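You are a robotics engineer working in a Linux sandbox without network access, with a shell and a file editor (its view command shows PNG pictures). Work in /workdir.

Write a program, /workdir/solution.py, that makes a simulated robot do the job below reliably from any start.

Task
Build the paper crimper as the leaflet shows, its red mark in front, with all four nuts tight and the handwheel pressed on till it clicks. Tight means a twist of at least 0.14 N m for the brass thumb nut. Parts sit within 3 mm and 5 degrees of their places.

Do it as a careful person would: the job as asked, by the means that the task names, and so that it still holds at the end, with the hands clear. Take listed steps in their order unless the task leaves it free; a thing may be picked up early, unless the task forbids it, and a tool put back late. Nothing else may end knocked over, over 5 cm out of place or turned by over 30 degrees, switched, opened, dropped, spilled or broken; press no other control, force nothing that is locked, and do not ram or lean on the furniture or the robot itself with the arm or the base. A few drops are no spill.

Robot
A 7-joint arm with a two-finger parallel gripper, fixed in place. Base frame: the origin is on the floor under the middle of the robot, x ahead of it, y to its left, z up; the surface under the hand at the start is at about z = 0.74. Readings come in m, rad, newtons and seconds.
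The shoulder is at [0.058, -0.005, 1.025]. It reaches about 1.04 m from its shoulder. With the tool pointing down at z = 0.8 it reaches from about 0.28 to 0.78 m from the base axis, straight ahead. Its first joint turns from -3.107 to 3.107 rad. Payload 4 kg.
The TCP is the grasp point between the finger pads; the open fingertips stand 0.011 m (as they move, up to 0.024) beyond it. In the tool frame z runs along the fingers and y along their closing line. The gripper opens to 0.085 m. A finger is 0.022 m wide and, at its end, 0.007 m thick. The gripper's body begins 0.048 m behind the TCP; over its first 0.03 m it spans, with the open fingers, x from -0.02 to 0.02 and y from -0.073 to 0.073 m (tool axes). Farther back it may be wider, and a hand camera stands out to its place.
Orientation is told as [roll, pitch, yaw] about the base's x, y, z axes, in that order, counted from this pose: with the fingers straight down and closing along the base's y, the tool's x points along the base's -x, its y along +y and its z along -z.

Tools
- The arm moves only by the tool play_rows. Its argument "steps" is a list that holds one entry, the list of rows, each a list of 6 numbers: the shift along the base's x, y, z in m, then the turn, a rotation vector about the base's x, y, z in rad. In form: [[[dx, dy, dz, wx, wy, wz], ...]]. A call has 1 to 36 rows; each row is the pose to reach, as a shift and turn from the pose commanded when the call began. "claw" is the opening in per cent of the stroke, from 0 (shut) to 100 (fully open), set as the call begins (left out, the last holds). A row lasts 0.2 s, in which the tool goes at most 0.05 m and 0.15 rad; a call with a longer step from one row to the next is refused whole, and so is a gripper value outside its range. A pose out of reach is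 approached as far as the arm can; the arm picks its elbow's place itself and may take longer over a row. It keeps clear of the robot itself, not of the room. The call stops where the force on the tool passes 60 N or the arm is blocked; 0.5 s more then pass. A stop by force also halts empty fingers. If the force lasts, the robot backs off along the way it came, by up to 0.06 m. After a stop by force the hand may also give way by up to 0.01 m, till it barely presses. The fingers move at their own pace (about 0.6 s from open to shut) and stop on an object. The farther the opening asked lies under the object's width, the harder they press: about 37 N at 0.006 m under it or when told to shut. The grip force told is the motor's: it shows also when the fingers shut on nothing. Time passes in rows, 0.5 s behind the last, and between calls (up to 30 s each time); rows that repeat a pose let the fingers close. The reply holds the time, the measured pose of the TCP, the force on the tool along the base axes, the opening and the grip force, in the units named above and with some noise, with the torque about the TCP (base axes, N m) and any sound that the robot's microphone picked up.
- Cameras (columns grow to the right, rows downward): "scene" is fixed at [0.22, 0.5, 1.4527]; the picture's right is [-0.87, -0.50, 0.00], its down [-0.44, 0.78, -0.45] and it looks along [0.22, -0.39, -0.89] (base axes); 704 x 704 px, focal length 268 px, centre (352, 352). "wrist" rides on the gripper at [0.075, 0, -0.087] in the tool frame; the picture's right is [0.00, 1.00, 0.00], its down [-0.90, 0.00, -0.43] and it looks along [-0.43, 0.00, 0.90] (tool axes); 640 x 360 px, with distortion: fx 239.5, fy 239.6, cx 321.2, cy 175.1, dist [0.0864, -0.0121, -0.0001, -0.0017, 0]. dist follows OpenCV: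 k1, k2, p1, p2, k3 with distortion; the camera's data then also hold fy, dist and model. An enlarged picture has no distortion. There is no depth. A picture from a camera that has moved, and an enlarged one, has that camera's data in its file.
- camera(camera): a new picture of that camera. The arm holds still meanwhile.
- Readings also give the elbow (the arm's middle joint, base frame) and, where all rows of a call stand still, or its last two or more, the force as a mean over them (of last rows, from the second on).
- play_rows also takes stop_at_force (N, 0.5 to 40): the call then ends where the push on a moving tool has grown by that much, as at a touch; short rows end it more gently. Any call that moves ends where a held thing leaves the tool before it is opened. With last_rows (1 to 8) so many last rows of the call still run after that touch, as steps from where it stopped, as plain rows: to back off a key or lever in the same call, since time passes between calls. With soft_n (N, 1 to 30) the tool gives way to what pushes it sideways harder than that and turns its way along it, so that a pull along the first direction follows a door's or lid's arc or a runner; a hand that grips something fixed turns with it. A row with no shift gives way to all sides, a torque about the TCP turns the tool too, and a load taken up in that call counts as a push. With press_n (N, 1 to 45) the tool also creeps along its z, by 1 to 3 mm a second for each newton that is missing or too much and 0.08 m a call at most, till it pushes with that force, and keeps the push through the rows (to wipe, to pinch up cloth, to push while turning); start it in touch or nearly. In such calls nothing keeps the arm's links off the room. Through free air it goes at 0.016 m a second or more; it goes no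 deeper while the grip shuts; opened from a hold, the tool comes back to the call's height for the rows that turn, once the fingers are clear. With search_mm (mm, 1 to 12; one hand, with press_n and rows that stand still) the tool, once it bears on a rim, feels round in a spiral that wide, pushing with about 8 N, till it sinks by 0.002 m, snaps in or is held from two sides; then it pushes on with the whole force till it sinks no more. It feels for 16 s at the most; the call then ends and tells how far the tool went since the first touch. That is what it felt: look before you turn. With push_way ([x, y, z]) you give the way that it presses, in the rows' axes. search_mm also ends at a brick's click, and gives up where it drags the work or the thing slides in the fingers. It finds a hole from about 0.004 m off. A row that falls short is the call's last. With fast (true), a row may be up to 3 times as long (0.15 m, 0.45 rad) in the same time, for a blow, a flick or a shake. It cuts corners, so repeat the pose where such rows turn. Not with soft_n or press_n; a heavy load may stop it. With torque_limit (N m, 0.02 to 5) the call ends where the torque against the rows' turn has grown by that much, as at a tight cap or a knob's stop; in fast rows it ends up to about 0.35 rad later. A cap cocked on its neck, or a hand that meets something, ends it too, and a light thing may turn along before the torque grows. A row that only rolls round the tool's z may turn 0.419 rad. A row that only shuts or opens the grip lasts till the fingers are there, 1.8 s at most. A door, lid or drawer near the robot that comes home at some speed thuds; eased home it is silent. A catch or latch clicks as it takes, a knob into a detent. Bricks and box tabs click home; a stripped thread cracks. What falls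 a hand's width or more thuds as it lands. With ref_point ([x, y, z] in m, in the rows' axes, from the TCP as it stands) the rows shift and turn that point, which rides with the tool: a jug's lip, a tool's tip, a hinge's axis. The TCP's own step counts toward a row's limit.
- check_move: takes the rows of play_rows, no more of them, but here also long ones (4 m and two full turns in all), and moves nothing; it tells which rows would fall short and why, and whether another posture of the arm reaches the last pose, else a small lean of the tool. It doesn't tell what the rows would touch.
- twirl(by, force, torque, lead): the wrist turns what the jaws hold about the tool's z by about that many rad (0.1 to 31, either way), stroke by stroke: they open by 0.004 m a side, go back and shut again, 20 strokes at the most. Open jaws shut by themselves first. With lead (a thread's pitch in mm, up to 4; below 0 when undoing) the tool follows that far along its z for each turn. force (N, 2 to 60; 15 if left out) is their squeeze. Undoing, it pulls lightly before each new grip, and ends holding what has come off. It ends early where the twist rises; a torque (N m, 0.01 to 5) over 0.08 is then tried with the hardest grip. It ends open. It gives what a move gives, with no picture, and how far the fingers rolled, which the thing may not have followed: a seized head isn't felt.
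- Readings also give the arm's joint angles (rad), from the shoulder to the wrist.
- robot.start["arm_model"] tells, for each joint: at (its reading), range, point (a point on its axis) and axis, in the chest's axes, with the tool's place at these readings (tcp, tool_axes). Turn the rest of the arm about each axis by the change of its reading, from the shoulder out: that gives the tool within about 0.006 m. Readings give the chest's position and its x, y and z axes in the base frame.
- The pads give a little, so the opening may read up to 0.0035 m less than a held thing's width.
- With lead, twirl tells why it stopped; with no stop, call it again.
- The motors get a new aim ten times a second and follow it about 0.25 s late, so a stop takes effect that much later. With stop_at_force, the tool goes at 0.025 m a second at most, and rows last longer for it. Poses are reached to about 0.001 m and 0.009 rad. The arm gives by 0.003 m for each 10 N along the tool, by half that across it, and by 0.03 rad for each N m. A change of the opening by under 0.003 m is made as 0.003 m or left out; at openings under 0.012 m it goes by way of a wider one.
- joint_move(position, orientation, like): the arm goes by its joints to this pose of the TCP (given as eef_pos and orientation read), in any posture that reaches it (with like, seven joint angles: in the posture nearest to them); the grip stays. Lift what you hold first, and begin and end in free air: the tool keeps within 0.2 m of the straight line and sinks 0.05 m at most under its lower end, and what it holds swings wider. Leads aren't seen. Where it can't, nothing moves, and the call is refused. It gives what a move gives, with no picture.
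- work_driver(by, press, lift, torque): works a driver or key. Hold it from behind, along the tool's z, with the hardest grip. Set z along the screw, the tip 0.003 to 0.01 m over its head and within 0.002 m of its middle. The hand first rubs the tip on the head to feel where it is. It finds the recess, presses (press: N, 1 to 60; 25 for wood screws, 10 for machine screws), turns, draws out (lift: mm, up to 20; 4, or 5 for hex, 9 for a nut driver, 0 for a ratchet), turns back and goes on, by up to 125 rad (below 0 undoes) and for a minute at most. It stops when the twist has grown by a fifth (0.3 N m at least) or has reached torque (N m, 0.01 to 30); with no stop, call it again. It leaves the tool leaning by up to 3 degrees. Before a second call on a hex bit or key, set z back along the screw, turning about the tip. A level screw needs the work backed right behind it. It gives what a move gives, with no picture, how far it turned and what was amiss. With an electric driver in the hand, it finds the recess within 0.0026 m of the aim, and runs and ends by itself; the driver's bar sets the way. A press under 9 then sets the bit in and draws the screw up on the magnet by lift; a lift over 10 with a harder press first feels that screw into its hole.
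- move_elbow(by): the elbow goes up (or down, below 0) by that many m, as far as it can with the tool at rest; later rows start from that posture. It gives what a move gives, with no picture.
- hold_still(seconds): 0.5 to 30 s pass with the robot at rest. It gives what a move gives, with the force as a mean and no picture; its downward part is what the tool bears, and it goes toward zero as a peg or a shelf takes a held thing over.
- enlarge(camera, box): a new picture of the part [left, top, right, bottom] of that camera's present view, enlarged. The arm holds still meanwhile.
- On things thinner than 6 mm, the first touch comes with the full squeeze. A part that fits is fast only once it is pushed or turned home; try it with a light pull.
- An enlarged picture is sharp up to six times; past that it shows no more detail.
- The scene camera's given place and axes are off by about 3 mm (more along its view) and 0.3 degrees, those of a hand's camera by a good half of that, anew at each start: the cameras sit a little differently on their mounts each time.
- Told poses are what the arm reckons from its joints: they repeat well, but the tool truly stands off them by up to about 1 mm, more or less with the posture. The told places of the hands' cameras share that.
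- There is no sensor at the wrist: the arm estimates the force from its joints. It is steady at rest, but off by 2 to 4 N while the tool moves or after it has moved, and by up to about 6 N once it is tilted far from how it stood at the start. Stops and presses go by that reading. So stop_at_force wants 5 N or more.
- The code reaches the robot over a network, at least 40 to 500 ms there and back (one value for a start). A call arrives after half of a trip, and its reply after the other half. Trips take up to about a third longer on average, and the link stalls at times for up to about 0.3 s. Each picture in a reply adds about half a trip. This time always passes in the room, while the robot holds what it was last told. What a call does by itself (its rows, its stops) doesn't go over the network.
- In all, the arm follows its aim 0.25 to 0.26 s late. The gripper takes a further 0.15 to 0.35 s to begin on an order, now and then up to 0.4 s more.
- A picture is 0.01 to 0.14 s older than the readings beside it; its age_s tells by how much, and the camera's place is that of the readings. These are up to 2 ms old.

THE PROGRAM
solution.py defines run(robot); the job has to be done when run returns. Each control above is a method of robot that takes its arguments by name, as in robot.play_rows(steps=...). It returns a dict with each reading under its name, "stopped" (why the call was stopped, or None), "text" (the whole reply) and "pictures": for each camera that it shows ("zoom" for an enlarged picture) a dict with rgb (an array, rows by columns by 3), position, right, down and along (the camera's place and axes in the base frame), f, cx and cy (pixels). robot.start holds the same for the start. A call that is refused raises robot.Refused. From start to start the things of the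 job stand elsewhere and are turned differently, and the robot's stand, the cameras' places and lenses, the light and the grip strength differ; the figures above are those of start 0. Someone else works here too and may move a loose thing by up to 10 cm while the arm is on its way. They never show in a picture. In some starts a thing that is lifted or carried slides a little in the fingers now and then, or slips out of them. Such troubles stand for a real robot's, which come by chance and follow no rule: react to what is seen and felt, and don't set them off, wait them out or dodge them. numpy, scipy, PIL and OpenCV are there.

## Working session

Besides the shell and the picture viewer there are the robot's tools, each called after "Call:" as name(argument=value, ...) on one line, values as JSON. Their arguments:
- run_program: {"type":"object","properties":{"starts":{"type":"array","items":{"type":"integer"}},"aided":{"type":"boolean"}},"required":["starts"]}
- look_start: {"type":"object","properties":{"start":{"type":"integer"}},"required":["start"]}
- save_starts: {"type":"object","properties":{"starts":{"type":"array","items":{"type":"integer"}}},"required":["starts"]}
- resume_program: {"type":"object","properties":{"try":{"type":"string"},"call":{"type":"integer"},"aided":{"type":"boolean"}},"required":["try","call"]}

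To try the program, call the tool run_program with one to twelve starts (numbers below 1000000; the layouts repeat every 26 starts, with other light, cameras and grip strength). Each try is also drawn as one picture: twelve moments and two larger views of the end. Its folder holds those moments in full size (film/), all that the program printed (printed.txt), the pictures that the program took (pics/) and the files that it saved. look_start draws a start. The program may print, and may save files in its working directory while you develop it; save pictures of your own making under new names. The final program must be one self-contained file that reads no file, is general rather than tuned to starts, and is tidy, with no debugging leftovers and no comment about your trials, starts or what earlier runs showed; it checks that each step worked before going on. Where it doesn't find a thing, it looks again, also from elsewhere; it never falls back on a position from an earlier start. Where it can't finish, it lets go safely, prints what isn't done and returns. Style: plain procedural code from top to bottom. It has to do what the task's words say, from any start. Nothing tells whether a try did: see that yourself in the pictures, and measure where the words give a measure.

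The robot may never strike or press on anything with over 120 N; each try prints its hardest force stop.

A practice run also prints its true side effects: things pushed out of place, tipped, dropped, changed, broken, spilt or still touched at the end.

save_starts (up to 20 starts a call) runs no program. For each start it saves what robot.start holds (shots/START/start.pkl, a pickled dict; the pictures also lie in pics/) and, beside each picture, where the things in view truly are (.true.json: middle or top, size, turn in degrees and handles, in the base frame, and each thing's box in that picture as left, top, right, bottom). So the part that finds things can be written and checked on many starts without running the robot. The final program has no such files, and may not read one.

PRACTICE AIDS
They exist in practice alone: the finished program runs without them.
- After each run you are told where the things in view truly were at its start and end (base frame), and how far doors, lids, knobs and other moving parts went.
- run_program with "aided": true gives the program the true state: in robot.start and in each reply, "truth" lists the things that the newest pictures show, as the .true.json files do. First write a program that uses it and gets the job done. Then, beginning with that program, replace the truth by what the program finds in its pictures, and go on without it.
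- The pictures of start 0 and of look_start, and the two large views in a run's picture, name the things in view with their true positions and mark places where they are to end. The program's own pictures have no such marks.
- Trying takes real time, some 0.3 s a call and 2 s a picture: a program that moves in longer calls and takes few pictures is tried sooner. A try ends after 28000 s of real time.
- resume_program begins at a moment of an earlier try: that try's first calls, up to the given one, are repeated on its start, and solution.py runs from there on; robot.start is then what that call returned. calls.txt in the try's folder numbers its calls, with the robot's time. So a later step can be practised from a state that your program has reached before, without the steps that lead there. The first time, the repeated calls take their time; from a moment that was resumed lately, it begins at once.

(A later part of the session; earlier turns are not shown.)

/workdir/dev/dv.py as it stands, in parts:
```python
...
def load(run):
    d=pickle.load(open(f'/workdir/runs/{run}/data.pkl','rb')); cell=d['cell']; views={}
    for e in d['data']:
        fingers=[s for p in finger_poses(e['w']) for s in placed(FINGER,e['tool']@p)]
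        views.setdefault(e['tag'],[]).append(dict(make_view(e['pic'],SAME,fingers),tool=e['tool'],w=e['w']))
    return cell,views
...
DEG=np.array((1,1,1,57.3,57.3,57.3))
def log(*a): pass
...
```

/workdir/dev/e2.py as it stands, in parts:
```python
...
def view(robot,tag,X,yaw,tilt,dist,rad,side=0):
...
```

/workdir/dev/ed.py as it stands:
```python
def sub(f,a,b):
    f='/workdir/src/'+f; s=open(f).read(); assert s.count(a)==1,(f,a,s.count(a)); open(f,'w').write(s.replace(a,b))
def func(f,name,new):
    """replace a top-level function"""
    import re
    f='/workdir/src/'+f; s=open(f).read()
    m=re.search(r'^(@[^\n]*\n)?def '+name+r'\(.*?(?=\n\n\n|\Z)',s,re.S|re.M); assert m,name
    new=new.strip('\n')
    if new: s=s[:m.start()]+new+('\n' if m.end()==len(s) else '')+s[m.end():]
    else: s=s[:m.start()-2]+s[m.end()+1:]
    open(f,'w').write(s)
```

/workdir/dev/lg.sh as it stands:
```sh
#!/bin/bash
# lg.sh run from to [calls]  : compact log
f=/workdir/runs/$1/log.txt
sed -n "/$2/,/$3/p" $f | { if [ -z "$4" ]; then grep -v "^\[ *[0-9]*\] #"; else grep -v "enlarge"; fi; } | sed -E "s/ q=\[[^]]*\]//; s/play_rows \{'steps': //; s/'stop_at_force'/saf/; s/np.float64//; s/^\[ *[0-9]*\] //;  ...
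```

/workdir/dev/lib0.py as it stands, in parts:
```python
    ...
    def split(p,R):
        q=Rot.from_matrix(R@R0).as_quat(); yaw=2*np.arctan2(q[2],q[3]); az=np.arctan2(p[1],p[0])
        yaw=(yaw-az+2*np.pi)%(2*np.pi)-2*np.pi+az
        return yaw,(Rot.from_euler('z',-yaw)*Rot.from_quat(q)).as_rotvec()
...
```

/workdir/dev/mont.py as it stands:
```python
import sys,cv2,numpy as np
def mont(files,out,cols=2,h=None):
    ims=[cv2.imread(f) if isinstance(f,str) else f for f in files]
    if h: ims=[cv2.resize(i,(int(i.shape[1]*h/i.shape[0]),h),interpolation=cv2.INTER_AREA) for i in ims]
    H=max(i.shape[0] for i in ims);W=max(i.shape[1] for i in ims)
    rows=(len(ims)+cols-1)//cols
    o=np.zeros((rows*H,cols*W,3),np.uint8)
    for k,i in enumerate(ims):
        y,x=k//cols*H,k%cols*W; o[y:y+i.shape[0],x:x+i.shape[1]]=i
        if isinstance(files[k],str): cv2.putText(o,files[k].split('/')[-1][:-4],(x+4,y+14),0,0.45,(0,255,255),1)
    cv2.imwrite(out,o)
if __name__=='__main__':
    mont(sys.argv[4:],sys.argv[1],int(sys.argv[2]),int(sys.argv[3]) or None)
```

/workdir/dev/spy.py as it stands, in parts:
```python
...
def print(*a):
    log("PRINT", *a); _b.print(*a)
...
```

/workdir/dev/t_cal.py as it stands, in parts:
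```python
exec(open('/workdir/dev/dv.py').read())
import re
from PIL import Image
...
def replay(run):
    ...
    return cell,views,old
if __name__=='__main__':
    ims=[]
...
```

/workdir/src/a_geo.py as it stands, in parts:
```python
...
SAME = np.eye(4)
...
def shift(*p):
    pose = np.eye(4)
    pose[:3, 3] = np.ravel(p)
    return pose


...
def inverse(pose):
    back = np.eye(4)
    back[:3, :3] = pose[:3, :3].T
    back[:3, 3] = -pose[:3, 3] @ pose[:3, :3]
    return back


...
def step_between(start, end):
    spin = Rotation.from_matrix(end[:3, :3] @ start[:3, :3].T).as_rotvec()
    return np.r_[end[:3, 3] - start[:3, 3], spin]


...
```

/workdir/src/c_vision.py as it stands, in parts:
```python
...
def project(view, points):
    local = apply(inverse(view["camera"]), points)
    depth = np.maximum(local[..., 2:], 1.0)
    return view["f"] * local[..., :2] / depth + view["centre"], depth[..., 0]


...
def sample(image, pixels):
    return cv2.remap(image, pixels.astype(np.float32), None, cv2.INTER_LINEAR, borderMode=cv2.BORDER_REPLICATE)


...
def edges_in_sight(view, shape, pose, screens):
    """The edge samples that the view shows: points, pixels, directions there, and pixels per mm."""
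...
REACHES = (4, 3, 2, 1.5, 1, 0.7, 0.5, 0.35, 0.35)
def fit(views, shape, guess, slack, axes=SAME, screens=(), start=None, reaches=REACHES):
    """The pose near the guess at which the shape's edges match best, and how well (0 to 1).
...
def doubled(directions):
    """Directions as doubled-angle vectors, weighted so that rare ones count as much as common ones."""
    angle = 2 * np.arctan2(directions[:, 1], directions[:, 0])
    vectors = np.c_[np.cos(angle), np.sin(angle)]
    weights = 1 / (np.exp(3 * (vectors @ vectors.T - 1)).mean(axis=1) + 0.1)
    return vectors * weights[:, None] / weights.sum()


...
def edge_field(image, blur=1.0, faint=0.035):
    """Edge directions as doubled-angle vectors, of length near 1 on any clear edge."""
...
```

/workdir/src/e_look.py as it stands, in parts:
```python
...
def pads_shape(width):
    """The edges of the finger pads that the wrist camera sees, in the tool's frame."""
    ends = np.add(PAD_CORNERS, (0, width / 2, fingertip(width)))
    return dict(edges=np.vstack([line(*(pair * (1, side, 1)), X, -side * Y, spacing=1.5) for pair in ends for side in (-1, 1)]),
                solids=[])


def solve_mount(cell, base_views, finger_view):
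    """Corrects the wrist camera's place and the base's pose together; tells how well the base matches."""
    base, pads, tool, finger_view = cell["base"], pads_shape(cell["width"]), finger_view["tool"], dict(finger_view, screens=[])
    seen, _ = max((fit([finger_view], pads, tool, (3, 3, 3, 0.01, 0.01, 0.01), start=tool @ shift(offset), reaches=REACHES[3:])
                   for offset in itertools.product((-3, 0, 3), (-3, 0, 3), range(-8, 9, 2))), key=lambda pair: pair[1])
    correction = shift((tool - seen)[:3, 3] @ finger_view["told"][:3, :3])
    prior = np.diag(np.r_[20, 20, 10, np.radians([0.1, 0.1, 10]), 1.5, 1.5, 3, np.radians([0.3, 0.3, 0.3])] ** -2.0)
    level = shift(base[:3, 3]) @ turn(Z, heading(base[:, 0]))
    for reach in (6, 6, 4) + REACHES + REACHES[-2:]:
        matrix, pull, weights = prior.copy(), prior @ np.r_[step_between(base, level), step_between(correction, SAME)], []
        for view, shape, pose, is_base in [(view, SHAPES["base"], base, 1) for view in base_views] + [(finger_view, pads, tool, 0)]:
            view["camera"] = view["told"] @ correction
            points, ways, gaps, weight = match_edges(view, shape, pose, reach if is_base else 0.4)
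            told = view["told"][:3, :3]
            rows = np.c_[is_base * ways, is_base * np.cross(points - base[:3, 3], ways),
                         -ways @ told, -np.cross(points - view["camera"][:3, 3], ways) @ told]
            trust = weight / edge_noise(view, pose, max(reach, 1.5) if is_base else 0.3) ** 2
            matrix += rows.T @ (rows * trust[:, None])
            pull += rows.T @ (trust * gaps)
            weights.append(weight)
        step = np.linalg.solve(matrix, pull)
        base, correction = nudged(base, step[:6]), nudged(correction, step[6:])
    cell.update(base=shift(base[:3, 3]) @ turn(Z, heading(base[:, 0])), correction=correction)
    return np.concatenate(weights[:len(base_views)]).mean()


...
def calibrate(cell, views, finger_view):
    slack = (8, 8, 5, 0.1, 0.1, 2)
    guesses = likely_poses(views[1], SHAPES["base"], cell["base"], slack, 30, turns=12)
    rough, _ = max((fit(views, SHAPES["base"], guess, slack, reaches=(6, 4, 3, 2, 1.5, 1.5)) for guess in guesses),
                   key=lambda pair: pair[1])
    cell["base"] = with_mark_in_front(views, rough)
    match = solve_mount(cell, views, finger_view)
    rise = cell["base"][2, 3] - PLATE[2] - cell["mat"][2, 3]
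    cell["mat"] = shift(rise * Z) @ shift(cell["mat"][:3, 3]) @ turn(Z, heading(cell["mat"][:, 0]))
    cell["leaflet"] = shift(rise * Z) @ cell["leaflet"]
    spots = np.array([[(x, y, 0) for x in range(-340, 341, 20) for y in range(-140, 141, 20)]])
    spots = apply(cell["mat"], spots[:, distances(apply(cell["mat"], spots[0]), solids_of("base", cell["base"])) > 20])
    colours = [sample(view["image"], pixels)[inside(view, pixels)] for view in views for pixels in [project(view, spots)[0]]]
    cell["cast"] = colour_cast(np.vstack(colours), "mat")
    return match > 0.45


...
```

View /tmp/a.png

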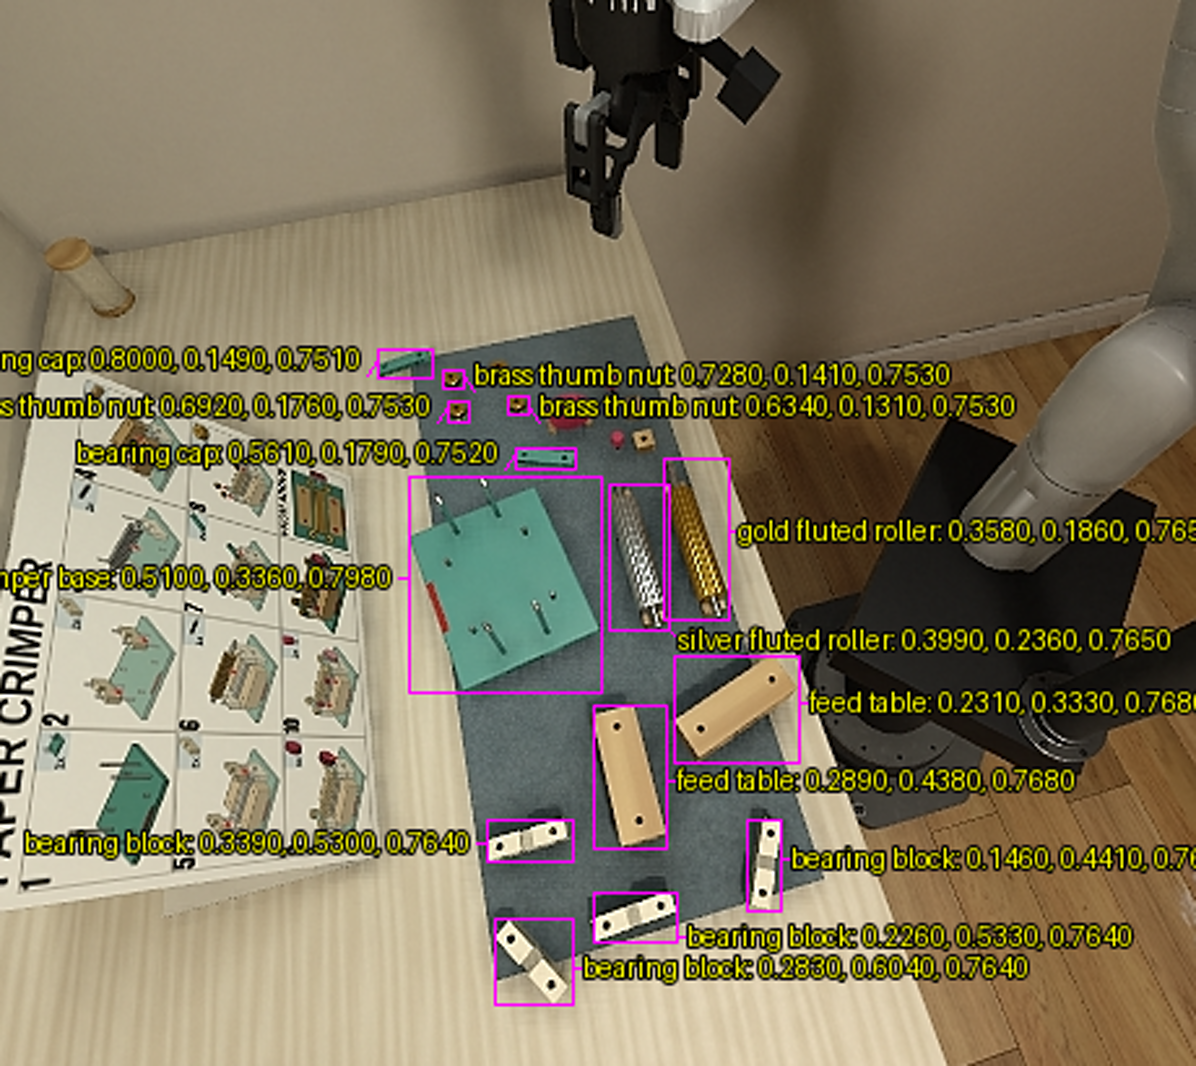

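View /tmp/b.png

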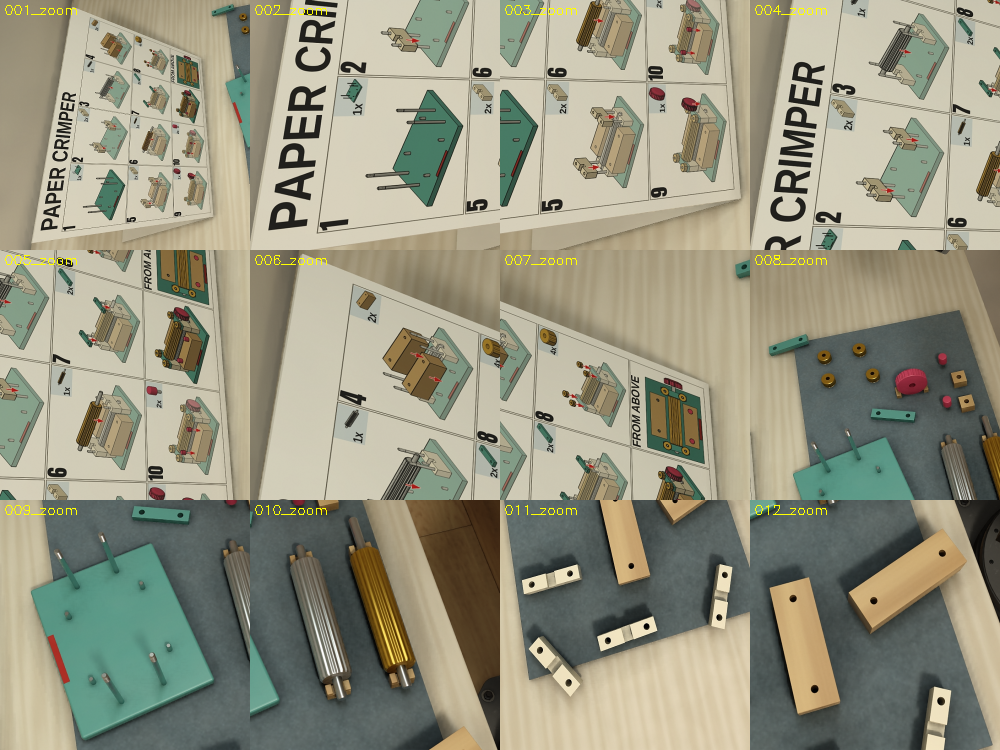

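```bash
cd /workdir; python3 - <<'E'
import pickle,glob,numpy as np,re
exec(open('/workdir/dev/dv.py').read())
for r in sorted(glob.glob('/workdir/runs/020_start*')):
    zs=[]
    for k in (0,1,2,3,5,8,10,15):
        try: c=pickle.load(open(f'{r}/cp_{k}.pkl','rb'))['cell']
        except: continue
        zs.append(c['base'][2,3])
    c=pickle.load(open(f'{r}/cp_0.pkl','rb'))['cell']
    print(r[-7:],np.array(zs).round(1),step_between(SAME,c['correction'])*DEG,round(c['width'],1))
E
python3 dev/t_cal.py 020_start18 020_start20 020_start25 020_start13
```

```text
start13 [761.1 761.4 761.6 762.1 761.6 761.5] [-1.74  2.56 -2.11  0.23 -0.19  0.02] 40.4
start15 [760.7 761.3 761.2 761.3 761.  761.1 761.3 761.2] [ 1.38  0.06  2.72 -0.17 -0.09 -0.1 ] 40.7
start17 [761.5 761.7 761.6 762.1 761.7 761.7 761.8 761.9] [ 0.68  2.73 -1.83  0.04  0.16 -0.18] 40.0
start18 [758.2 758.5 758.3 758.5 758.8] [-0.13  2.67  1.31  0.58 -0.28  0.19] 40.3
start19 [761.1 761.5 761.7 762.1 761.5 761.7 761.9 762. ] [ 0.33  1.46  4.5   0.12 -0.13 -0.03] 40.3
start20 [761.3 761.5 761.6 762.  761.6 761.5 761.7 762.1] [-0.97  0.29 -1.72 -0.07  0.23  0.14] 40.5
start21 [762.2 762.1 762.4 762.8 762.4 762.6 763.  762.9] [-0.53 -1.38  2.46  0.04 -0.07  0.1 ] 40.1
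start22 [760.9 761.3 761.5 761.8 761.5 761.6 761.7 761.8] [ 1.24 -1.48  0.39 -0.06 -0.05 -0.04] 40.3
start23 [761.3 761.8 762.  762.4 762.  762.1 762.2 762.4] [ 0.27 -1.53  5.29 -0.18  0.03 -0.07] 40.1
start24 [758.9 759.2 759.2 759.4 759.3 759.3 759.5 759.7] [ 0.55  1.35  5.09  0.68 -0.57 -0.03] 40.5
start25 [759.4 759.6 759.3 759.5 759.6 759.5] [ 2.71  2.13  8.68  0.56 -0.32  0.06] 40.3
_start4 [760.2 760.3 760.5 761.2 760.8 760.6 760.9 761. ] [ 1.32  0.97  1.31 -0.1   0.2   0.23] 40.3
020_start18 True [522.3 430.2 758.2] rpy [  0.    0.  -45.1] [-0.13  2.67  1.31  0.58 -0.28  0.19] w 40.300000000000004
     pads 0.5086831326537072
020_start20 True [359.6 459.4 761.3] rpy [  0.    0.  -44.8] [-0.97  0.29 -1.72 -0.07  0.23  0.14] w 40.5
     pads 0.8933926007072013
020_start25 True [463.4 348.  759.4] rpy [  0.    0.  -43.9] [ 2.71  2.13  8.68  0.56 -0.32  0.06] w 40.300000000000004
     pads 0.5099556346996522
020_start13 True [487.2 465.9 761.1] rpy [  0.   0. -45.] [-1.74  2.56 -2.11  0.23 -0.19  0.02] w 40.4
     pads 0.9226963689917511
```

View /tmp/a.png

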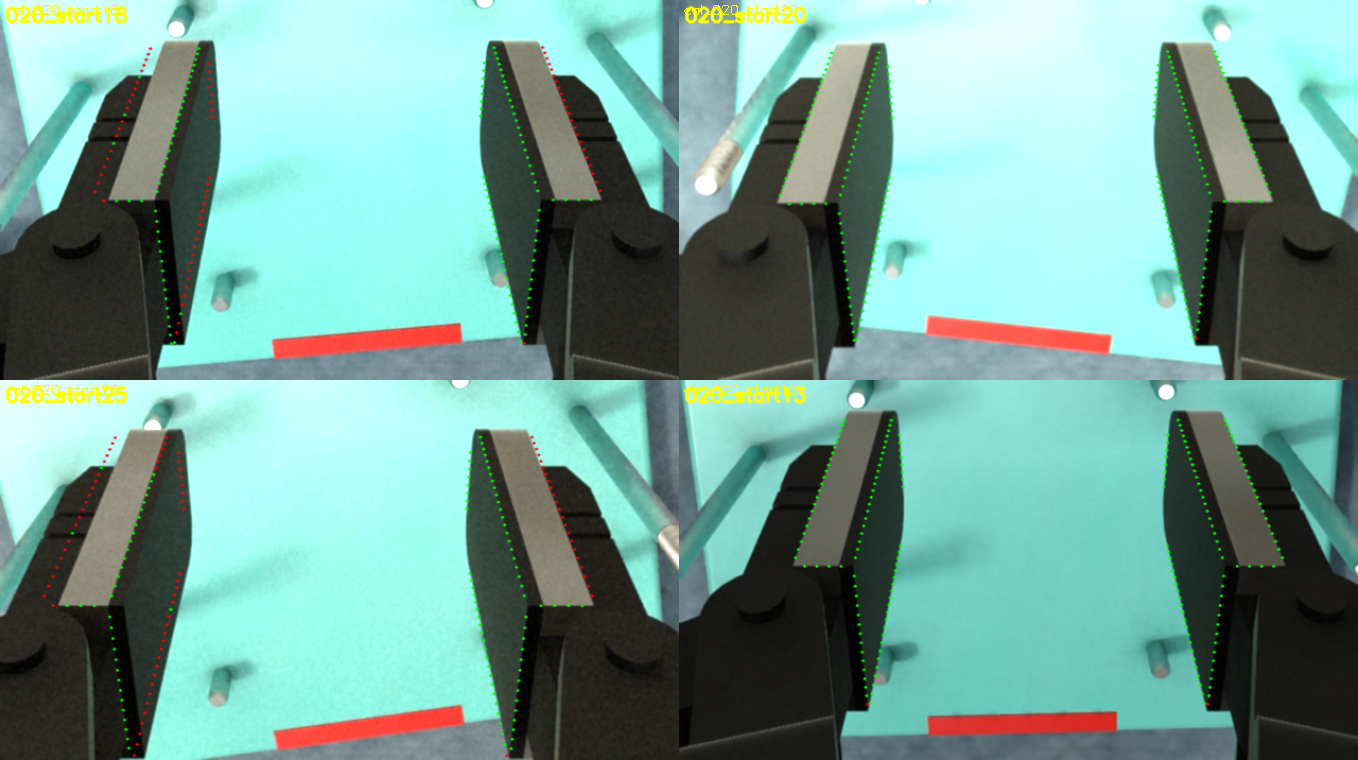

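```bash
cd /workdir; cat > /tmp/t4.py <<'E'
exec(open('/workdir/dev/t_cal.py').read().split("if __name__")[0])
for run in ['020_start18','020_start24','020_start25','020_start20']:
    cell,views,old=replay(run)
    fv=dict(views[3],screens=[]); pads=pads_shape(cell['width']); tool=fv['tool']
    t=time.time()
    res=[fit([fv], pads, tool, (3, 3, 3, 0.01, 0.01, 0.01), start=tool @ shift(o), reaches=REACHES[3:]) for o in itertools.product((-3, 0, 3), (-3, 0, 3), range(-8, 9, 2))]
    res.sort(key=lambda p:-p[1]); print(run,round(time.time()-t,1),[(round(m,2),(inverse(tool)@P)[:3,3].round(1).tolist()) for P,m in res[:40:4]])
    print(fv['f'],fv['image'].shape)
E
python3 /tmp/t4.py
```

```text
020_start18 1.1 [(0.52, [2.3, 0.7, -0.7]), (0.49, [2.2, 2.2, -0.7]), (0.45, [2.2, 2.2, -0.7]), (0.37, [-2.0, 2.2, 4.3]), (0.35, [2.1, 0.7, 5.6]), (0.34, [2.0, 2.2, 4.6]), (0.28, [0.6, 0.2, -7.1]), (0.26, [-1.8, -2.9, 4.0]), (0.25, [-0.1, -3.5, 1.2]), (0.25, [-2.8, 0.7, 5.7])]
830.3 (358, 640, 3)
020_start24 1.1 [(0.47, [2.7, 0.4, -4.8]), (0.46, [2.6, 1.9, -4.8]), (0.4, [-0.5, 1.0, -1.2]), (0.33, [2.4, 2.0, 0.5]), (0.3, [-1.7, 0.6, -5.6]), (0.28, [-1.7, 0.6, -4.3]), (0.27, [2.6, 0.5, 1.7]), (0.26, [2.5, 0.4, 2.3]), (0.24, [1.9, 2.2, -6.3]), (0.22, [3.3, 2.4, -6.8])]
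830.0 (358, 640, 3)
020_start25 1.3 [(0.49, [5.0, -2.2, -7.5]), (0.44, [4.8, -2.2, -7.4]), (0.34, [4.8, -2.3, -2.1]), (0.3, [-0.0, -2.4, -2.0]), (0.28, [2.6, 3.5, -4.3]), (0.26, [-2.1, 0.1, 0.3]), (0.24, [2.5, 3.5, 5.8]), (0.24, [0.9, 2.9, -3.0]), (0.23, [0.1, -2.4, -6.8]), (0.22, [0.1, -0.5, 0.2])]
825.8 (358, 640, 3)
020_start20 0.9 [(0.91, [-0.4, 0.6, 1.8]), (0.91, [-0.4, 0.6, 1.8]), (0.91, [-0.4, 0.6, 1.8]), (0.67, [-0.3, 0.6, -3.3]), (0.49, [2.0, -0.1, -1.0]), (0.36, [2.0, -0.1, 4.6]), (0.31, [2.0, -0.1, -5.2]), (0.27, [-2.5, 2.9, 4.3]), (0.23, [4.6, 2.6, -5.3]), (0.22, [-4.3, -3.1, 0.2])]
826.1 (358, 640, 3)
```

```bash
cd /workdir; cat > /tmp/e.py <<'E'
import sys; sys.path.insert(0,'/workdir/dev')
from ed import *
sub('e_look.py','''def solve_mount(cell, base_views, finger_view):
    """Corrects the wrist camera's place and the base's pose together; tells how well the base matches."""
''','''def tool_as_seen(view, pads):
    """The tool's pose as the finger pads show it in the view."""
    tool, field = view["tool"], np.dstack(edge_field(view["image"], 2))
    points, _, along, _ = edges_in_sight(view, pads, tool, ())
    steps, found = np.arange(-7, 7.1, 0.3), []
    for depth in range(-12, 13):
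        offsets = np.array(list(itertools.product(steps, steps, [depth]))) @ view["camera"][:3, :3].T
        score = np.einsum("ijk,ik->j", sample(field, project(view, points[:, None] + offsets)[0]), doubled(along))
        found.append(fit([view], pads, tool, (5, 5, 5, 0.01, 0.01, 0.01), start=shift(offsets[score.argmax()]) @ tool, reaches=REACHES[-3:]))
    return max(found, key=lambda pair: pair[1])[0]


def solve_mount(cell, base_views, finger_view):
    """Corrects the wrist camera's place and the base's pose together; tells whether base and pads match."""
''')
s=open('/workdir/src/e_look.py').read()
a=s.index('    seen, _ = max((fit([finger_view]'); b=s.index('    prior = np.diag(np.r_[20')
s=s[:a]+'''    correction = shift((tool - tool_as_seen(finger_view, pads))[:3, 3] @ finger_view["told"][:3, :3])\n'''+s[b:]
open('/workdir/src/e_look.py','w').write(s)
sub('e_look.py','''    return np.concatenate(weights[:len(base_views)]).mean()''','''    log("calibration", np.concatenate(weights[:-1]).mean(), weights[-1].mean())  # DEV
    return np.concatenate(weights[:-1]).mean() > 0.45 and weights[-1].mean() > 0.62''')
sub('e_look.py','    match = solve_mount(cell, views, finger_view)\n','    matches = solve_mount(cell, views, finger_view)\n')
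sub('e_look.py','    return match > 0.45\n','    return matches\n')
E
python3 /tmp/e.py; sed -i 's/^import re$/import re\ndef log(*a): print("   ",*[round(x,2) if isinstance(x,float) else x for x in a],end=" ")/' dev/t_cal.py; R=$(ls -d runs/020_start* runs/018_start{5,7,8,10,11,14,16} runs/014_start{1,2,3} | xargs -n1 basename); (python3 dev/t_cal.py $(echo $R | cut -d' ' -f1-11) > /tmp/c1.txt 2>&1 & python3 dev/t_cal.py $(echo $R | cut -d' ' -f12-) > /tmp/c2.txt 2>&1; wait); cat /tmp/c1.txt /tmp/c2.txt | grep -v pads | cut -c1-150
```

```text
    calibration 0.72 0.94 014_start1 True [426.  453.3 760.9] rpy [  0.    0.  -42.7] [ 0.22  0.04 -0.47  0.16  0.1  -0.12] w 40.5
    calibration 0.67 0.9 014_start2 True [376.7 506.4 761.3] rpy [  0.    0.  -43.5] [ 0.16 -0.74 -0.41  0.38 -0.09 -0.2 ] w 40.300000000000004
    calibration 0.7 0.93 014_start3 True [346.5 465.7 761.8] rpy [  0.   0. -45.] [-0.29  2.28 -0.76 -0.09 -0.06  0.1 ] w 40.5
    calibration 0.7 0.92 018_start10 True [488.1 536.9 762. ] rpy [  0.   0. -45.] [ 0.59  1.37 -2.56 -0.01  0.14  0.12] w 40.800000000000004
    calibration 0.69 0.93 018_start11 True [488.  465.7 761.5] rpy [  0.    0.  -45.1] [ 0.24 -2.12 -0.57 -0.28  0.01 -0.1 ] w 40.5
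    calibration 0.65 0.87 018_start14 True [486.6 466.3 760.9] rpy [  0.    0.  -44.9] [ 0.95 -0.58  0.37 -0.06 -0.07  0.08] w 39.9
    calibration 0.71 0.88 018_start16 True [466.6 473.1 761.2] rpy [  0.    0.  -42.5] [ 0.2  -1.17  2.24  0.14 -0.11 -0.03] w 40.5
    calibration 0.71 0.93 018_start5 True [558.7 428.  762.2] rpy [  0.    0.  141.2] [ 0.65 -0.29  1.13 -0.21  0.06  0.08] w 40.599999999999994
    calibration 0.7 0.86 018_start7 True [452.1 430.5 760.6] rpy [  0.    0.  -44.9] [ 1.14 -1.64  2.4   0.02 -0.15 -0.05] w 40.300000000000004
    calibration 0.66 0.9 018_start8 True [418.3 454.2 761.8] rpy [  0.    0.  -43.1] [ 0.05  1.76  0.31 -0.   -0.11 -0.04] w 40.300000000000004
    calibration 0.63 0.93 020_start13 True [487.2 465.9 761.1] rpy [  0.   0. -45.] [-1.74  2.56 -2.11  0.23 -0.19  0.02] w 40.4
    calibration 0.68 0.91 020_start15 True [557.6 466.  760.7] rpy [  0.    0.  -44.9] [ 1.39  0.06  2.72 -0.17 -0.09 -0.1 ] w 40.7
    calibration 0.69 0.82 020_start17 True [553.4 365.5 761.5] rpy [  0.    0.  127.9] [ 0.68  2.73 -1.83  0.04  0.16 -0.18] w 40.0
    calibration 0.73 0.94 020_start18 True [522.4 430.3 761. ] rpy [  0.    0.  -44.9] [-1.69  0.92 -1.99  0.08  0.1   0.04] w 40.300000000000004
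    calibration 0.65 0.9 020_start19 True [487.1 465.2 761.1] rpy [  0.    0.  -44.8] [ 0.33  1.46  4.5   0.12 -0.13 -0.03] w 40.300000000000004
    calibration 0.67 0.91 020_start20 True [359.6 459.4 761.3] rpy [  0.    0.  -44.8] [-0.97  0.29 -1.72 -0.07  0.23  0.14] w 40.5
    calibration 0.72 0.94 020_start21 True [371.6 458.2 762.2] rpy [  0.   0. 141.] [-0.53 -1.38  2.46  0.04 -0.07  0.1 ] w 40.099999999999994
    calibration 0.7 0.89 020_start22 True [487.1 395.2 760.9] rpy [  0.    0.  -44.9] [ 1.24 -1.48  0.39 -0.06 -0.05 -0.04] w 40.300000000000004
    calibration 0.72 0.94 020_start23 True [381.5 501.6 761.3] rpy [  0.   0. -45.] [ 0.27 -1.53  5.29 -0.18  0.03 -0.07] w 40.099999999999994
    calibration 0.72 0.94 020_start24 True [416.6 465.3 761.4] rpy [  0.   0. -45.] [-0.96 -0.31  2.05  0.2  -0.19 -0.19] w 40.5
    calibration 0.62 0.91 020_start25 True [463.6 347.9 761.7] rpy [  0.    0.  -43.6] [ 1.3   0.5   5.72  0.09  0.04 -0.14] w 40.300000000000004
    calibration 0.7 0.86 020_start4 True [452.4 431.2 760.2] rpy [  0.   0. -45.] [ 1.32  0.97  1.31 -0.1   0.2   0.23] w 40.300000000000004
```

```bash
cd /workdir; W=170 dev/lg.sh 020_start13 "===== right cap" "Stopped" | grep -v "check\|refind\|^ [fgshbtp][a-z]* [a-z]* \[.*\] 0\.[0-9]*$\|^ handwh" | head -30; grep -n "REFUSED" -B3 runs/020_start18/log.txt | cut -c1-330 | sed -E 's/ F=.* q=/ q=/'
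```

```text
===== right cap
v051 look [603.51 414.27 751.09] rpy [-0. 0. 41.6] 0.88 moved [-0.15 -0.13 0. ]
plan {'width': 70, 'cost': (11.31), 'gap': 14, 'release': 8, 'direct': True}
v052 look [603.23 415.02 751.88] rpy [-0.1 0.1 41.7] 0.80 moved [-0.28 0.74 0.79]
PRINT TROUBLE 9 the bearing cap slipped out of the fingers
CHECKPOINT 9t253 call 253
v058 look [607.98 412.58 755.09] rpy [90. 0. 45.4] 0.90 moved [2.04 -2.01 -2.81]
plan {'width': 70, 'cost': (26.19), 'gap': 14, 'release': 8, 'direct': True}
v059 look [608.24 412.69 755.09] rpy [90. 0. 45.3] 0.77 moved [0.26 0.11 -0. ]
v060 base [486.58 465.7 761.56] rpy [0. 0. -45.] 0.49 change [-0.27 -0.32 -0.26 0. 0. -0.02]
v061 grip [539.93 412.71 895.21] rpy [-0.2 -0.2 -134.9] -0.03 #0 change [-0.1 0. 0.12 -0.1 -0.12 0.16]
PRINT TROUBLE 9 the bearing cap sits askew in the fingers
CHECKPOINT 9t289 call 289
v062 grip [609.35 412.91 775.04] rpy [89.3 -1.1 45.7] -0.03 #0 change [-0.13 0. 0.12 -0.03 -0.12 0.04]
v068 look [607.5 412.34 755.09] rpy [90. 0. 45.6] 0.89 moved [-1.62 1.51 -0.9 ]
plan {'width': 70, 'cost': (26.23), 'gap': 14, 'release': 8, 'direct': True}
v069 look [607.71 412.55 755.09] rpy [90. -0. 45.5] 0.80 moved [0.21 0.21 -0. ]
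v070 base [486.5 465.71 761.28] rpy [0. 0. -44.9] 0.49 change [-0.51 -0.36 -0.26 0. 0. -0.03]
v071 grip [540.45 412.45 889.94] rpy [-10.4 0.1 -135.1] -0.05 #3 change [6.09 0.01 3.53 -0.02 -10.74 0.03]
PRINT TROUBLE 9 the bearing cap sits askew in the fingers
CHECKPOINT 9t334 call 334
v072 grip [607.45 413.04 775.06] rpy [86.8 -5.8 45.4] 0.05 #0 change [0.02 -0. -0. 0.02 -0.01 -0.03]
v078 look [611.1 407.01 755.09] rpy [90. 0. 45.8] 0.90 moved [-0.5 -0.24 0. ]
plan {'width': 70, 'cost': (26.78), 'gap': 14, 'release': 8, 'direct': True}
v079 look [611.57 407.29 755.09] rpy [90. -0. 45.8] 0.82 moved [0.46 0.28 -0. ]
v080 base [486.6 465.88 761.1 ] rpy [0. 0. -44.9] 0.49 change [-0.31 -0.24 -0.19 0. 0. -0.02]
v081 grip [539.86 413.89 894.38] rpy [-0.3 -0.2 -134.9] -0.04 #0 change [0.24 0. 0.18 -0.1 -0.3 0.16]
PRINT TROUBLE 9 the bearing cap sits askew in the fingers
CHECKPOINT 9t379 call 379
v082 grip [611.62 406.92 775.55] rpy [89.3 -2. 45.8] -0.03 #0 change [-0.11 0. 0.11 -0.04 -0.13 0.06]
628-[  1568] v104 look [('bearing block', '[211.43 534.16 753.09] rpy [91.3  0.   0.2]')] 0.95 moved [ 1.87 -3.51 -1.74]
629-[  1569] plan {'width': 70, 'cost': np.float64(22.420287734544193), 'gap': 14, 'release': 8, 'direct': False}
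630-[  1572] #398 play_rows {'steps': '6 rows to [-22.5 -57.5 236.2  -0.   -0.    0. ]'} -> t=1137.0 p=[ 174.9  447.2 1120.2] o=[  -0.1   10.2 -111.5] q=[0.564, 0.801, -1.808, 1.354, -2.169, -1.782, 2.234]  
631:[  1573] #399 joint_move {'position': [0.17462339041822889, 0.4471092389101826, 1.12], 'like': [np.float64(1.1984534881822104), 0.4, 0, 1.3, 0, 1.4, 0], 'orientation': [4.440892098500626e-16, 4.440892098500626e-16, -1.9431391654075831]} REFUSED it found no way there; nothing moved
```

```bash
cd /workdir; W=170 dev/lg.sh 020_start25 "===== left cap" "Stopped" | grep -v "check\|refind\|^ [fgshbtp][a-z]* [a-z]* \[.*\] 0\.[0-9]*$\|^ handwh" | head -24;  W=170 dev/lg.sh 020_start24 "===== front left nut" "===== rear left" | grep -v "check\|refind\|^ [fgshbtp][a-z]* [a-z]* \[.*\] 0\.[0-9]*$\|^ handwh\|twirl" | head -12; W=170 dev/lg.sh 020_start24 "===== handwheel" "===== left peg" | grep -v "check\|refind\|^ [fgshbtp][a-z]* [a-z]* \[.*\] 0\.[0-9]*$\|^ handwh" | grep "grip\|TROU\|^left" | cut -c1-130 | awk 'NR<12 || NR>45'
```

```text
===== left cap
v055 look [640.02 280.34 748.8 ] rpy [0.1 -0.7 -3.1] 0.89 moved [0.06 -0.9 -0.62]
plan {'width': 70, 'cost': (6.25), 'gap': 14, 'release': 8, 'direct': True}
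v056 look [641.07 278.87 749.06] rpy [0.2 0.7 -3.3] 0.79 moved [1.05 -1.46 0.25]
v057 base [462.88 348.08 759.45] rpy [0. 0. -44.] 0.17 change [-0.18 -0.16 -0.06 -0. 0. 0.07]
v060 base [463.89 346.7 759.54] rpy [0. 0. -44.] 0.23 change [0.41 -0.73 0.01 -0. 0. 0.01]
v063 base [463.71 347.51 759.69] rpy [0. 0. -43.9] 0.14 change [0.36 -0.19 0.14 0. -0. 0.05]
PRINT TROUBLE 8 the left cap did not go on
CHECKPOINT 8t286 call 286
v066 grip [641.95 278.78 768.5 ] rpy [-2.9 0.5 -3. ] 0.49 #2 change [0.25 0.28 1.19 -0.03 -3.18 0.03]
v072 look [640.47 280.28 749.19] rpy [0.8 -1. -3.4] 0.87 moved [0.41 -0.92 -1.15]
plan {'width': 70, 'cost': (6.28), 'gap': 14, 'release': 8, 'direct': True}
v073 look [642.07 278.66 749.09] rpy [0.2 0.7 -3.6] 0.80 moved [1.6 -1.63 -0.1 ]
v074 base [463.27 347.49 759.54] rpy [0. 0. -44.] 0.16 change [-0.01 -0.39 -0.03 -0. 0. 0.05]
v077 base [463.42 347.32 759.63] rpy [0. 0. -44.] 0.17 change [0.19 -0.36 0.08 0. -0. 0.04]
v080 base [463.51 346.86 759.64] rpy [0. 0. -44.] 0.19 change [0.31 -0.63 0.08 0. -0. 0.04]
PRINT TROUBLE 8 the left cap did not go on
CHECKPOINT 8t345 call 345
v083 grip [642.57 276.66 767.19] rpy [-1.4 0.5 -3.4] 0.45 #6 change [-1.37 0.3 3.12 -0.06 -1.42 0.04]
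v089 look [640.96 279.53 748.97] rpy [0.2 -0.8 -3.6] 0.87 moved [-0.02 -1.03 -0.45]
plan {'width': 70, 'cost': (6.26), 'gap': 14, 'release': 8, 'direct': True}
v090 look [642.58 278.4 749.42] rpy [-0. 0. -3.4] 0.78 moved [1.62 -1.13 0.45]
v091 base [463.41 347.28 759.65] rpy [0. 0. -44.] 0.13 change [0.17 -0.44 0.06 0. -0. 0.03]
v094 base [463.66 346.85 759.71] rpy [0. 0. -43.9] 0.22 change [0.56 -0.49 0.13 0. -0. -0.01]
===== front left nut
v084 look [614.13 239.27 752.21] rpy [0.6 0.3 -49.7] 0.87 moved [-0.84 -0.28 1.99]
plan {'width': 22, 'cost': (4.38), 'gap': 14, 'release': 8, 'direct': True}
v085 look [613.11 238.05 750.22] rpy [0. -0. -48.6] 0.70 moved [-1.02 -1.22 -1.99]
PRINT TROUBLE 10 the thumb nut did not come free
CHECKPOINT 10t411 call 411
v091 look [578.64 274.6 752.05] rpy [0.5 0.6 -43.9] 0.85 moved [-0.97 -0.66 1.83]
plan {'width': 22, 'cost': (4.11), 'gap': 14, 'release': 8, 'direct': True}
v092 look [577.57 273.82 750.22] rpy [0. -0. -44.3] 0.72 moved [-1.07 -0.77 -1.83]
v093 base [416.73 465.69 759.28] rpy [0. 0. -45.2] 0.20 change [0.3 0.16 -0.08 0. -0. 0.01]
v096 base [416.62 466.09 759.15] rpy [0. 0. -45.2] 0.33 change [0.04 0.15 -0.11 0. -0. 0.02]
v097 grip [345.89 501.72 868.3 ] rpy [0.3 -0.2 -45.1] 0.57 #5 change [-0.77 0.36 0.22 0.02 0.46 -0. ]
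v128 grip [505.63 374.31 888.89] rpy [-1. 87.6 -46.3] 0.29 #6 change [-0.99 0.29 0.33 0. 2.16 0.04]
PRINT TROUBLE 14 the handwheel sits askew in the fingers
v129 grip [488.46 263.16 790.54] rpy [164.3 89.6 119.2] 0.43 #1 change [-0.07 0.25 -0.23 0. -0.44 0.03]
v139 grip [509.67 373.88 887. ] rpy [-178.7 88.1 136.5] 0.17 #5 change [-2.55 0.28 1.42 -0.01 1.86 -0.2 ]
PRINT TROUBLE 14 the handwheel sits askew in the fingers
v140 grip [490.71 261. 789.58] rpy [179.2 87.1 -46.2] 0.31 #0 change [0.25 0.16 0.07 0. 0.7 0.02]
v150 grip [506.82 374.19 888.03] rpy [-110. 90. -155.1] 0.32 #0 change [-0.39 0.14 -0.08 0. -0.12 -0.05]
v151 grip [506.27 374.19 815.85] rpy [-1. 88.4 -46.3] 0.35 #4 change [-1.74 0.21 1.57 0. 1.63 0.12]
left -3.96 [-3.97 0.3 -0.2 ] [2.2 -1.8 -2.7]
v154 grip [507.25 373.76 887.88] rpy [-7.1 89.7 -52.3] 0.45 #0 change [0.06 0.08 0.01 0. 0.16 0. ]
v155 grip [507.62 374.32 818. ] rpy [-140.6 89.9 174.1] 0.44 #0 change [0.09 0.05 -0.04 -0. 0.14 -0.06]
```

```bash
cd /workdir; r=runs/020_start; python3 dev/mont.py /tmp/a.png 3 330 ${r}13/v058*.jpg ${r}13/v059*.jpg ${r}13/v061*.jpg ${r}13/v062*.jpg ${r}25/v057*.jpg ${r}25/v060*.jpg ${r}24/v128*.jpg ${r}24/v151*.jpg ${r}24/v155*.jpg; W=200 dev/lg.sh 020_start13 "v059" "v062" 1 | cut -c1-200;  W=170 dev/lg.sh 020_start24 "===== handwheel" "===== left peg" | grep "TROU\|^left\|lined\|anchor\|check" | cut -c1-130 | tail -32
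```

```text
v059 look [608.24 412.69 755.09] rpy [90. 0. 45.3] 0.77 moved [0.26 0.11 -0. ]
#281 '4 rows to [-5.8 7. -13. -0.3 0.4 -0.2]', saf: 10} -> t=593.4 p=[620.7 399.7 781.6] o=[1.9 33.9 -43.4] F=[-0.2, -4.4, 3.6] M=[0.14, -0.08, 0.1] w=85.2 g=0.0 
#282 '2 rows to [-2.6 2.6 -5.6 0.2 0.5 -0.2]', saf: 10} -> t=594.5 p=[617.6 402.5 777.1] o=[2.1 34.7 -43.7] F=[0.1, -5.1, 0.8] M=[0.45, -0.08, -0.1] w=85.2 g=0.1 
#283 '3 rows to [-1. 1.4 -4.4 -0.6 0.2 0.3]', saf: 10} -> t=596.0 p=[617. 403.6 771.7] o=[1.1 34.1 -43.8] F=[0.1, -2.9, 1.9] M=[0.11, -0.03, -0.02] w=85.2 g=0.1 
#284 '1 rows to [0. 0. 0. 0. 0. 0.]', 'claw': 72.94} -> t=598.0 p=[617. 403.6 772. ] o=[1.1 34.1 -43.8] F=[0.6, -3.9, 2.2] M=[0.26, 0.03, -0.05] w=70.0 g=24.0 ['mean force: [0.45, -3.48, 2.05]']
#285 '4 rows to [-0.1 -0. 15. 0.1 -0.3 -0. ]', saf: 20} -> t=599.5 p=[617.2 404.5 786.6] o=[1.7 34.3 -43.5] F=[0.7, -5.1, 0.6] M=[0.34, 0.05, 0.05] w=70.0 g=24.6 
#286 '33 rows to [-125.8 -27.9 158.9 88.9 -90.2 126.1]'} -> t=607.1 p=[490.8 375.8 945.6] o=[0.3 -56. 134.5] F=[0.2, -3.6, 0.0] M=[0.01, 0.05, -0.01] w=70.0 g=24.6 
v060 base [486.58 465.7 761.56] rpy [0. 0. -45.] 0.49 change [-0.27 -0.32 -0.26 0. 0. -0.02]
#288 '5 rows to [61. 25.5 -38.4 -0.1 -0.2 0.3]'} -> t=609.2 p=[552.3 401. 907. ] o=[0.1 -55.9 135.1] F=[0.5, -4.9, 1.1] M=[0.1, -0.07, -0.22] w=70.0 g=24.1 
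v061 grip [539.93 412.71 895.21] rpy [-0.2 -0.2 -134.9] -0.03 #0 change [-0.1 0. 0.12 -0.1 -0.12 0.16]
PRINT TROUBLE 9 the bearing cap sits askew in the fingers
CHECKPOINT 9t289 call 289
#290 '1 rows to [0. 0. 0.3 -0. 0. 0. ]', saf: 20} -> t=610.6 p=[552.3 400.9 907.2] o=[0.1 -55.9 135.1] F=[0.5, -4.8, 1.1] M=[0.09, -0.07, -0.22] w=70.0 g=25.1 
#291 '33 rows to [64. 2.5 -15.1 -85.9 89.6 -126.8]'} -> t=618.2 p=[615.3 403.8 892.5] o=[4. 32.8 -42.4] F=[1.2, -3.6, 2.9] M=[0.18, 0.0, 0.12] w=70.0 g=24.5 
#292 '21 rows to [1.6 -0.1 -100.6 -1. 2.1 0.1]', saf: 15} -> t=623.1 p=[617.8 404. 792.1] o=[1.4 33.6 -43.4] F=[0.1, -3.8, 3.2] M=[0.31, -0.09, -0.01] w=70.0 g=24.3 
v062 grip [609.35 412.91 775.04] rpy [89.3 -1.1 45.7] -0.03 #0 change [-0.13 0. 0.12 -0.03 -0.12 0.04]
lined up [16.11 0.23 0.36]
left 9.39 [9.39 -0.12 -0.33] [4.9 -4.5 -1.5]
left -3.73 [-3.74 -0.06 -0.32] [1.3 -2.9 -3.1]
v157 anchor [416.96 465.69 817.68] rpy [132.8 90. 87.5] 0.39 change [-0.19 -0.17 0. -0. -0. -0.09]
lined up [15.88 0.49 -0.05]
left -4.33 [-4.34 -0.35 -0.66] [1.5 -1.8 -2.4]
PRINT TROUBLE 14 the handwheel did not go on
v163 check [490.86 391.88 817.68] rpy [164.6 89.9 119.3] 0.00 left 0.0 off [0.1 0.08 0.06 0.06 0.05 -0.04] [0. -0.1 -0.1 -0.1 -0.1
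v164 check [490.86 391.88 817.68] rpy [164.6 89.9 119.3] 0.00 left 0.0 off [0.1 0.08 0.06 0.06 0.05 -0.04] [0. -0.1 -0.1 -0.1 -0.1
v165 check [490.86 391.88 817.68] rpy [164.6 89.9 119.3] 0.00 left 0.0 off [0.1 0.08 0.06 0.06 0.05 -0.04] [0. -0.1 -0.1 -0.1 -0.1
v169 anchor [416.38 466.23 817.67] rpy [132.6 90. 87.3] 0.44 change [-0.31 -0.08 0. -0. -0. -0.09]
lined up [15.76 -0.7 0.16]
left -4.18 [-4.18 -0.32 -0.26] [1.7 -2.7 -2.5]
v173 anchor [416.53 465.85 817.6 ] rpy [132.5 90. 87.2] 0.44 change [-0.2 -0.37 0. -0. -0. -0.13]
lined up [15.03 0.5 0.74]
left -3.82 [-3.83 0.15 -0.68] [-0.2 -0.7 -2.4]
v177 anchor [416.99 465.35 817.66] rpy [132.6 90. 87.3] 0.39 change [0.12 -0.47 -0. -0. -0. -0.09]
lined up [15.24 -0.22 -0.84]
left -4.46 [-4.46 -0.17 -0.65] [0.7 -2.6 -1.2]
PRINT TROUBLE 14 the handwheel did not go on
v183 check [490.82 391.64 817.52] rpy [6.1 89.8 -39.5] 0.00 left -0.1 off [0.1 0.18 -0.05 -0.13 -0.13 -0.38] [0. -0.1 -0.1 -0.1 -0
v184 check [490.82 391.64 817.52] rpy [6.1 89.8 -39.5] 0.00 left -0.1 off [0.1 0.18 -0.05 -0.13 -0.13 -0.38] [0. -0.1 -0.1 -0.1 -0
v185 check [490.82 391.64 817.52] rpy [6.1 89.8 -39.5] 0.00 left -0.1 off [0.1 0.18 -0.05 -0.13 -0.13 -0.38] [0. -0.1 -0.1 -0.1 -0
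v189 anchor [416.02 466.13 817.94] rpy [132.1 90. 86.8] 0.38 change [-0.2 -0.43 -0. 0. 0. -0.1 ]
lined up [16.17 -0.61 -0.21]
left 10.08 [10.08 -0.11 0.59] [5.1 -8.2 0.7]
left -3.86 [-3.87 -0.19 -0.91] [1.5 -3.6 -3.1]
v193 anchor [416.11 466.29 818.18] rpy [131.4 90. 86.1] 0.48 change [-0.32 -0.57 -0. 0. 0. -0.17]
lined up [14.95 -0.17 0.08]
left -3.27 [-3.27 0.06 -0.94] [3.5 -2.6 -2.5]
v196 check [489.87 392.38 818.4 ] rpy [-166.3 89.7 148.3] 0.21 left -0.4 off [-0.57 0.02 0.24 0.11 0.22 -0.19] [0.21 0.03 -0.01 -0
v197 check [489.96 391.81 818.16] rpy [-103.3 89.9 -148.5] 0.59 left 0.1 off [-0.47 -0.55 0.01 -0.07 0.07 -0.03] [0.59 0.06 -0.05 
```

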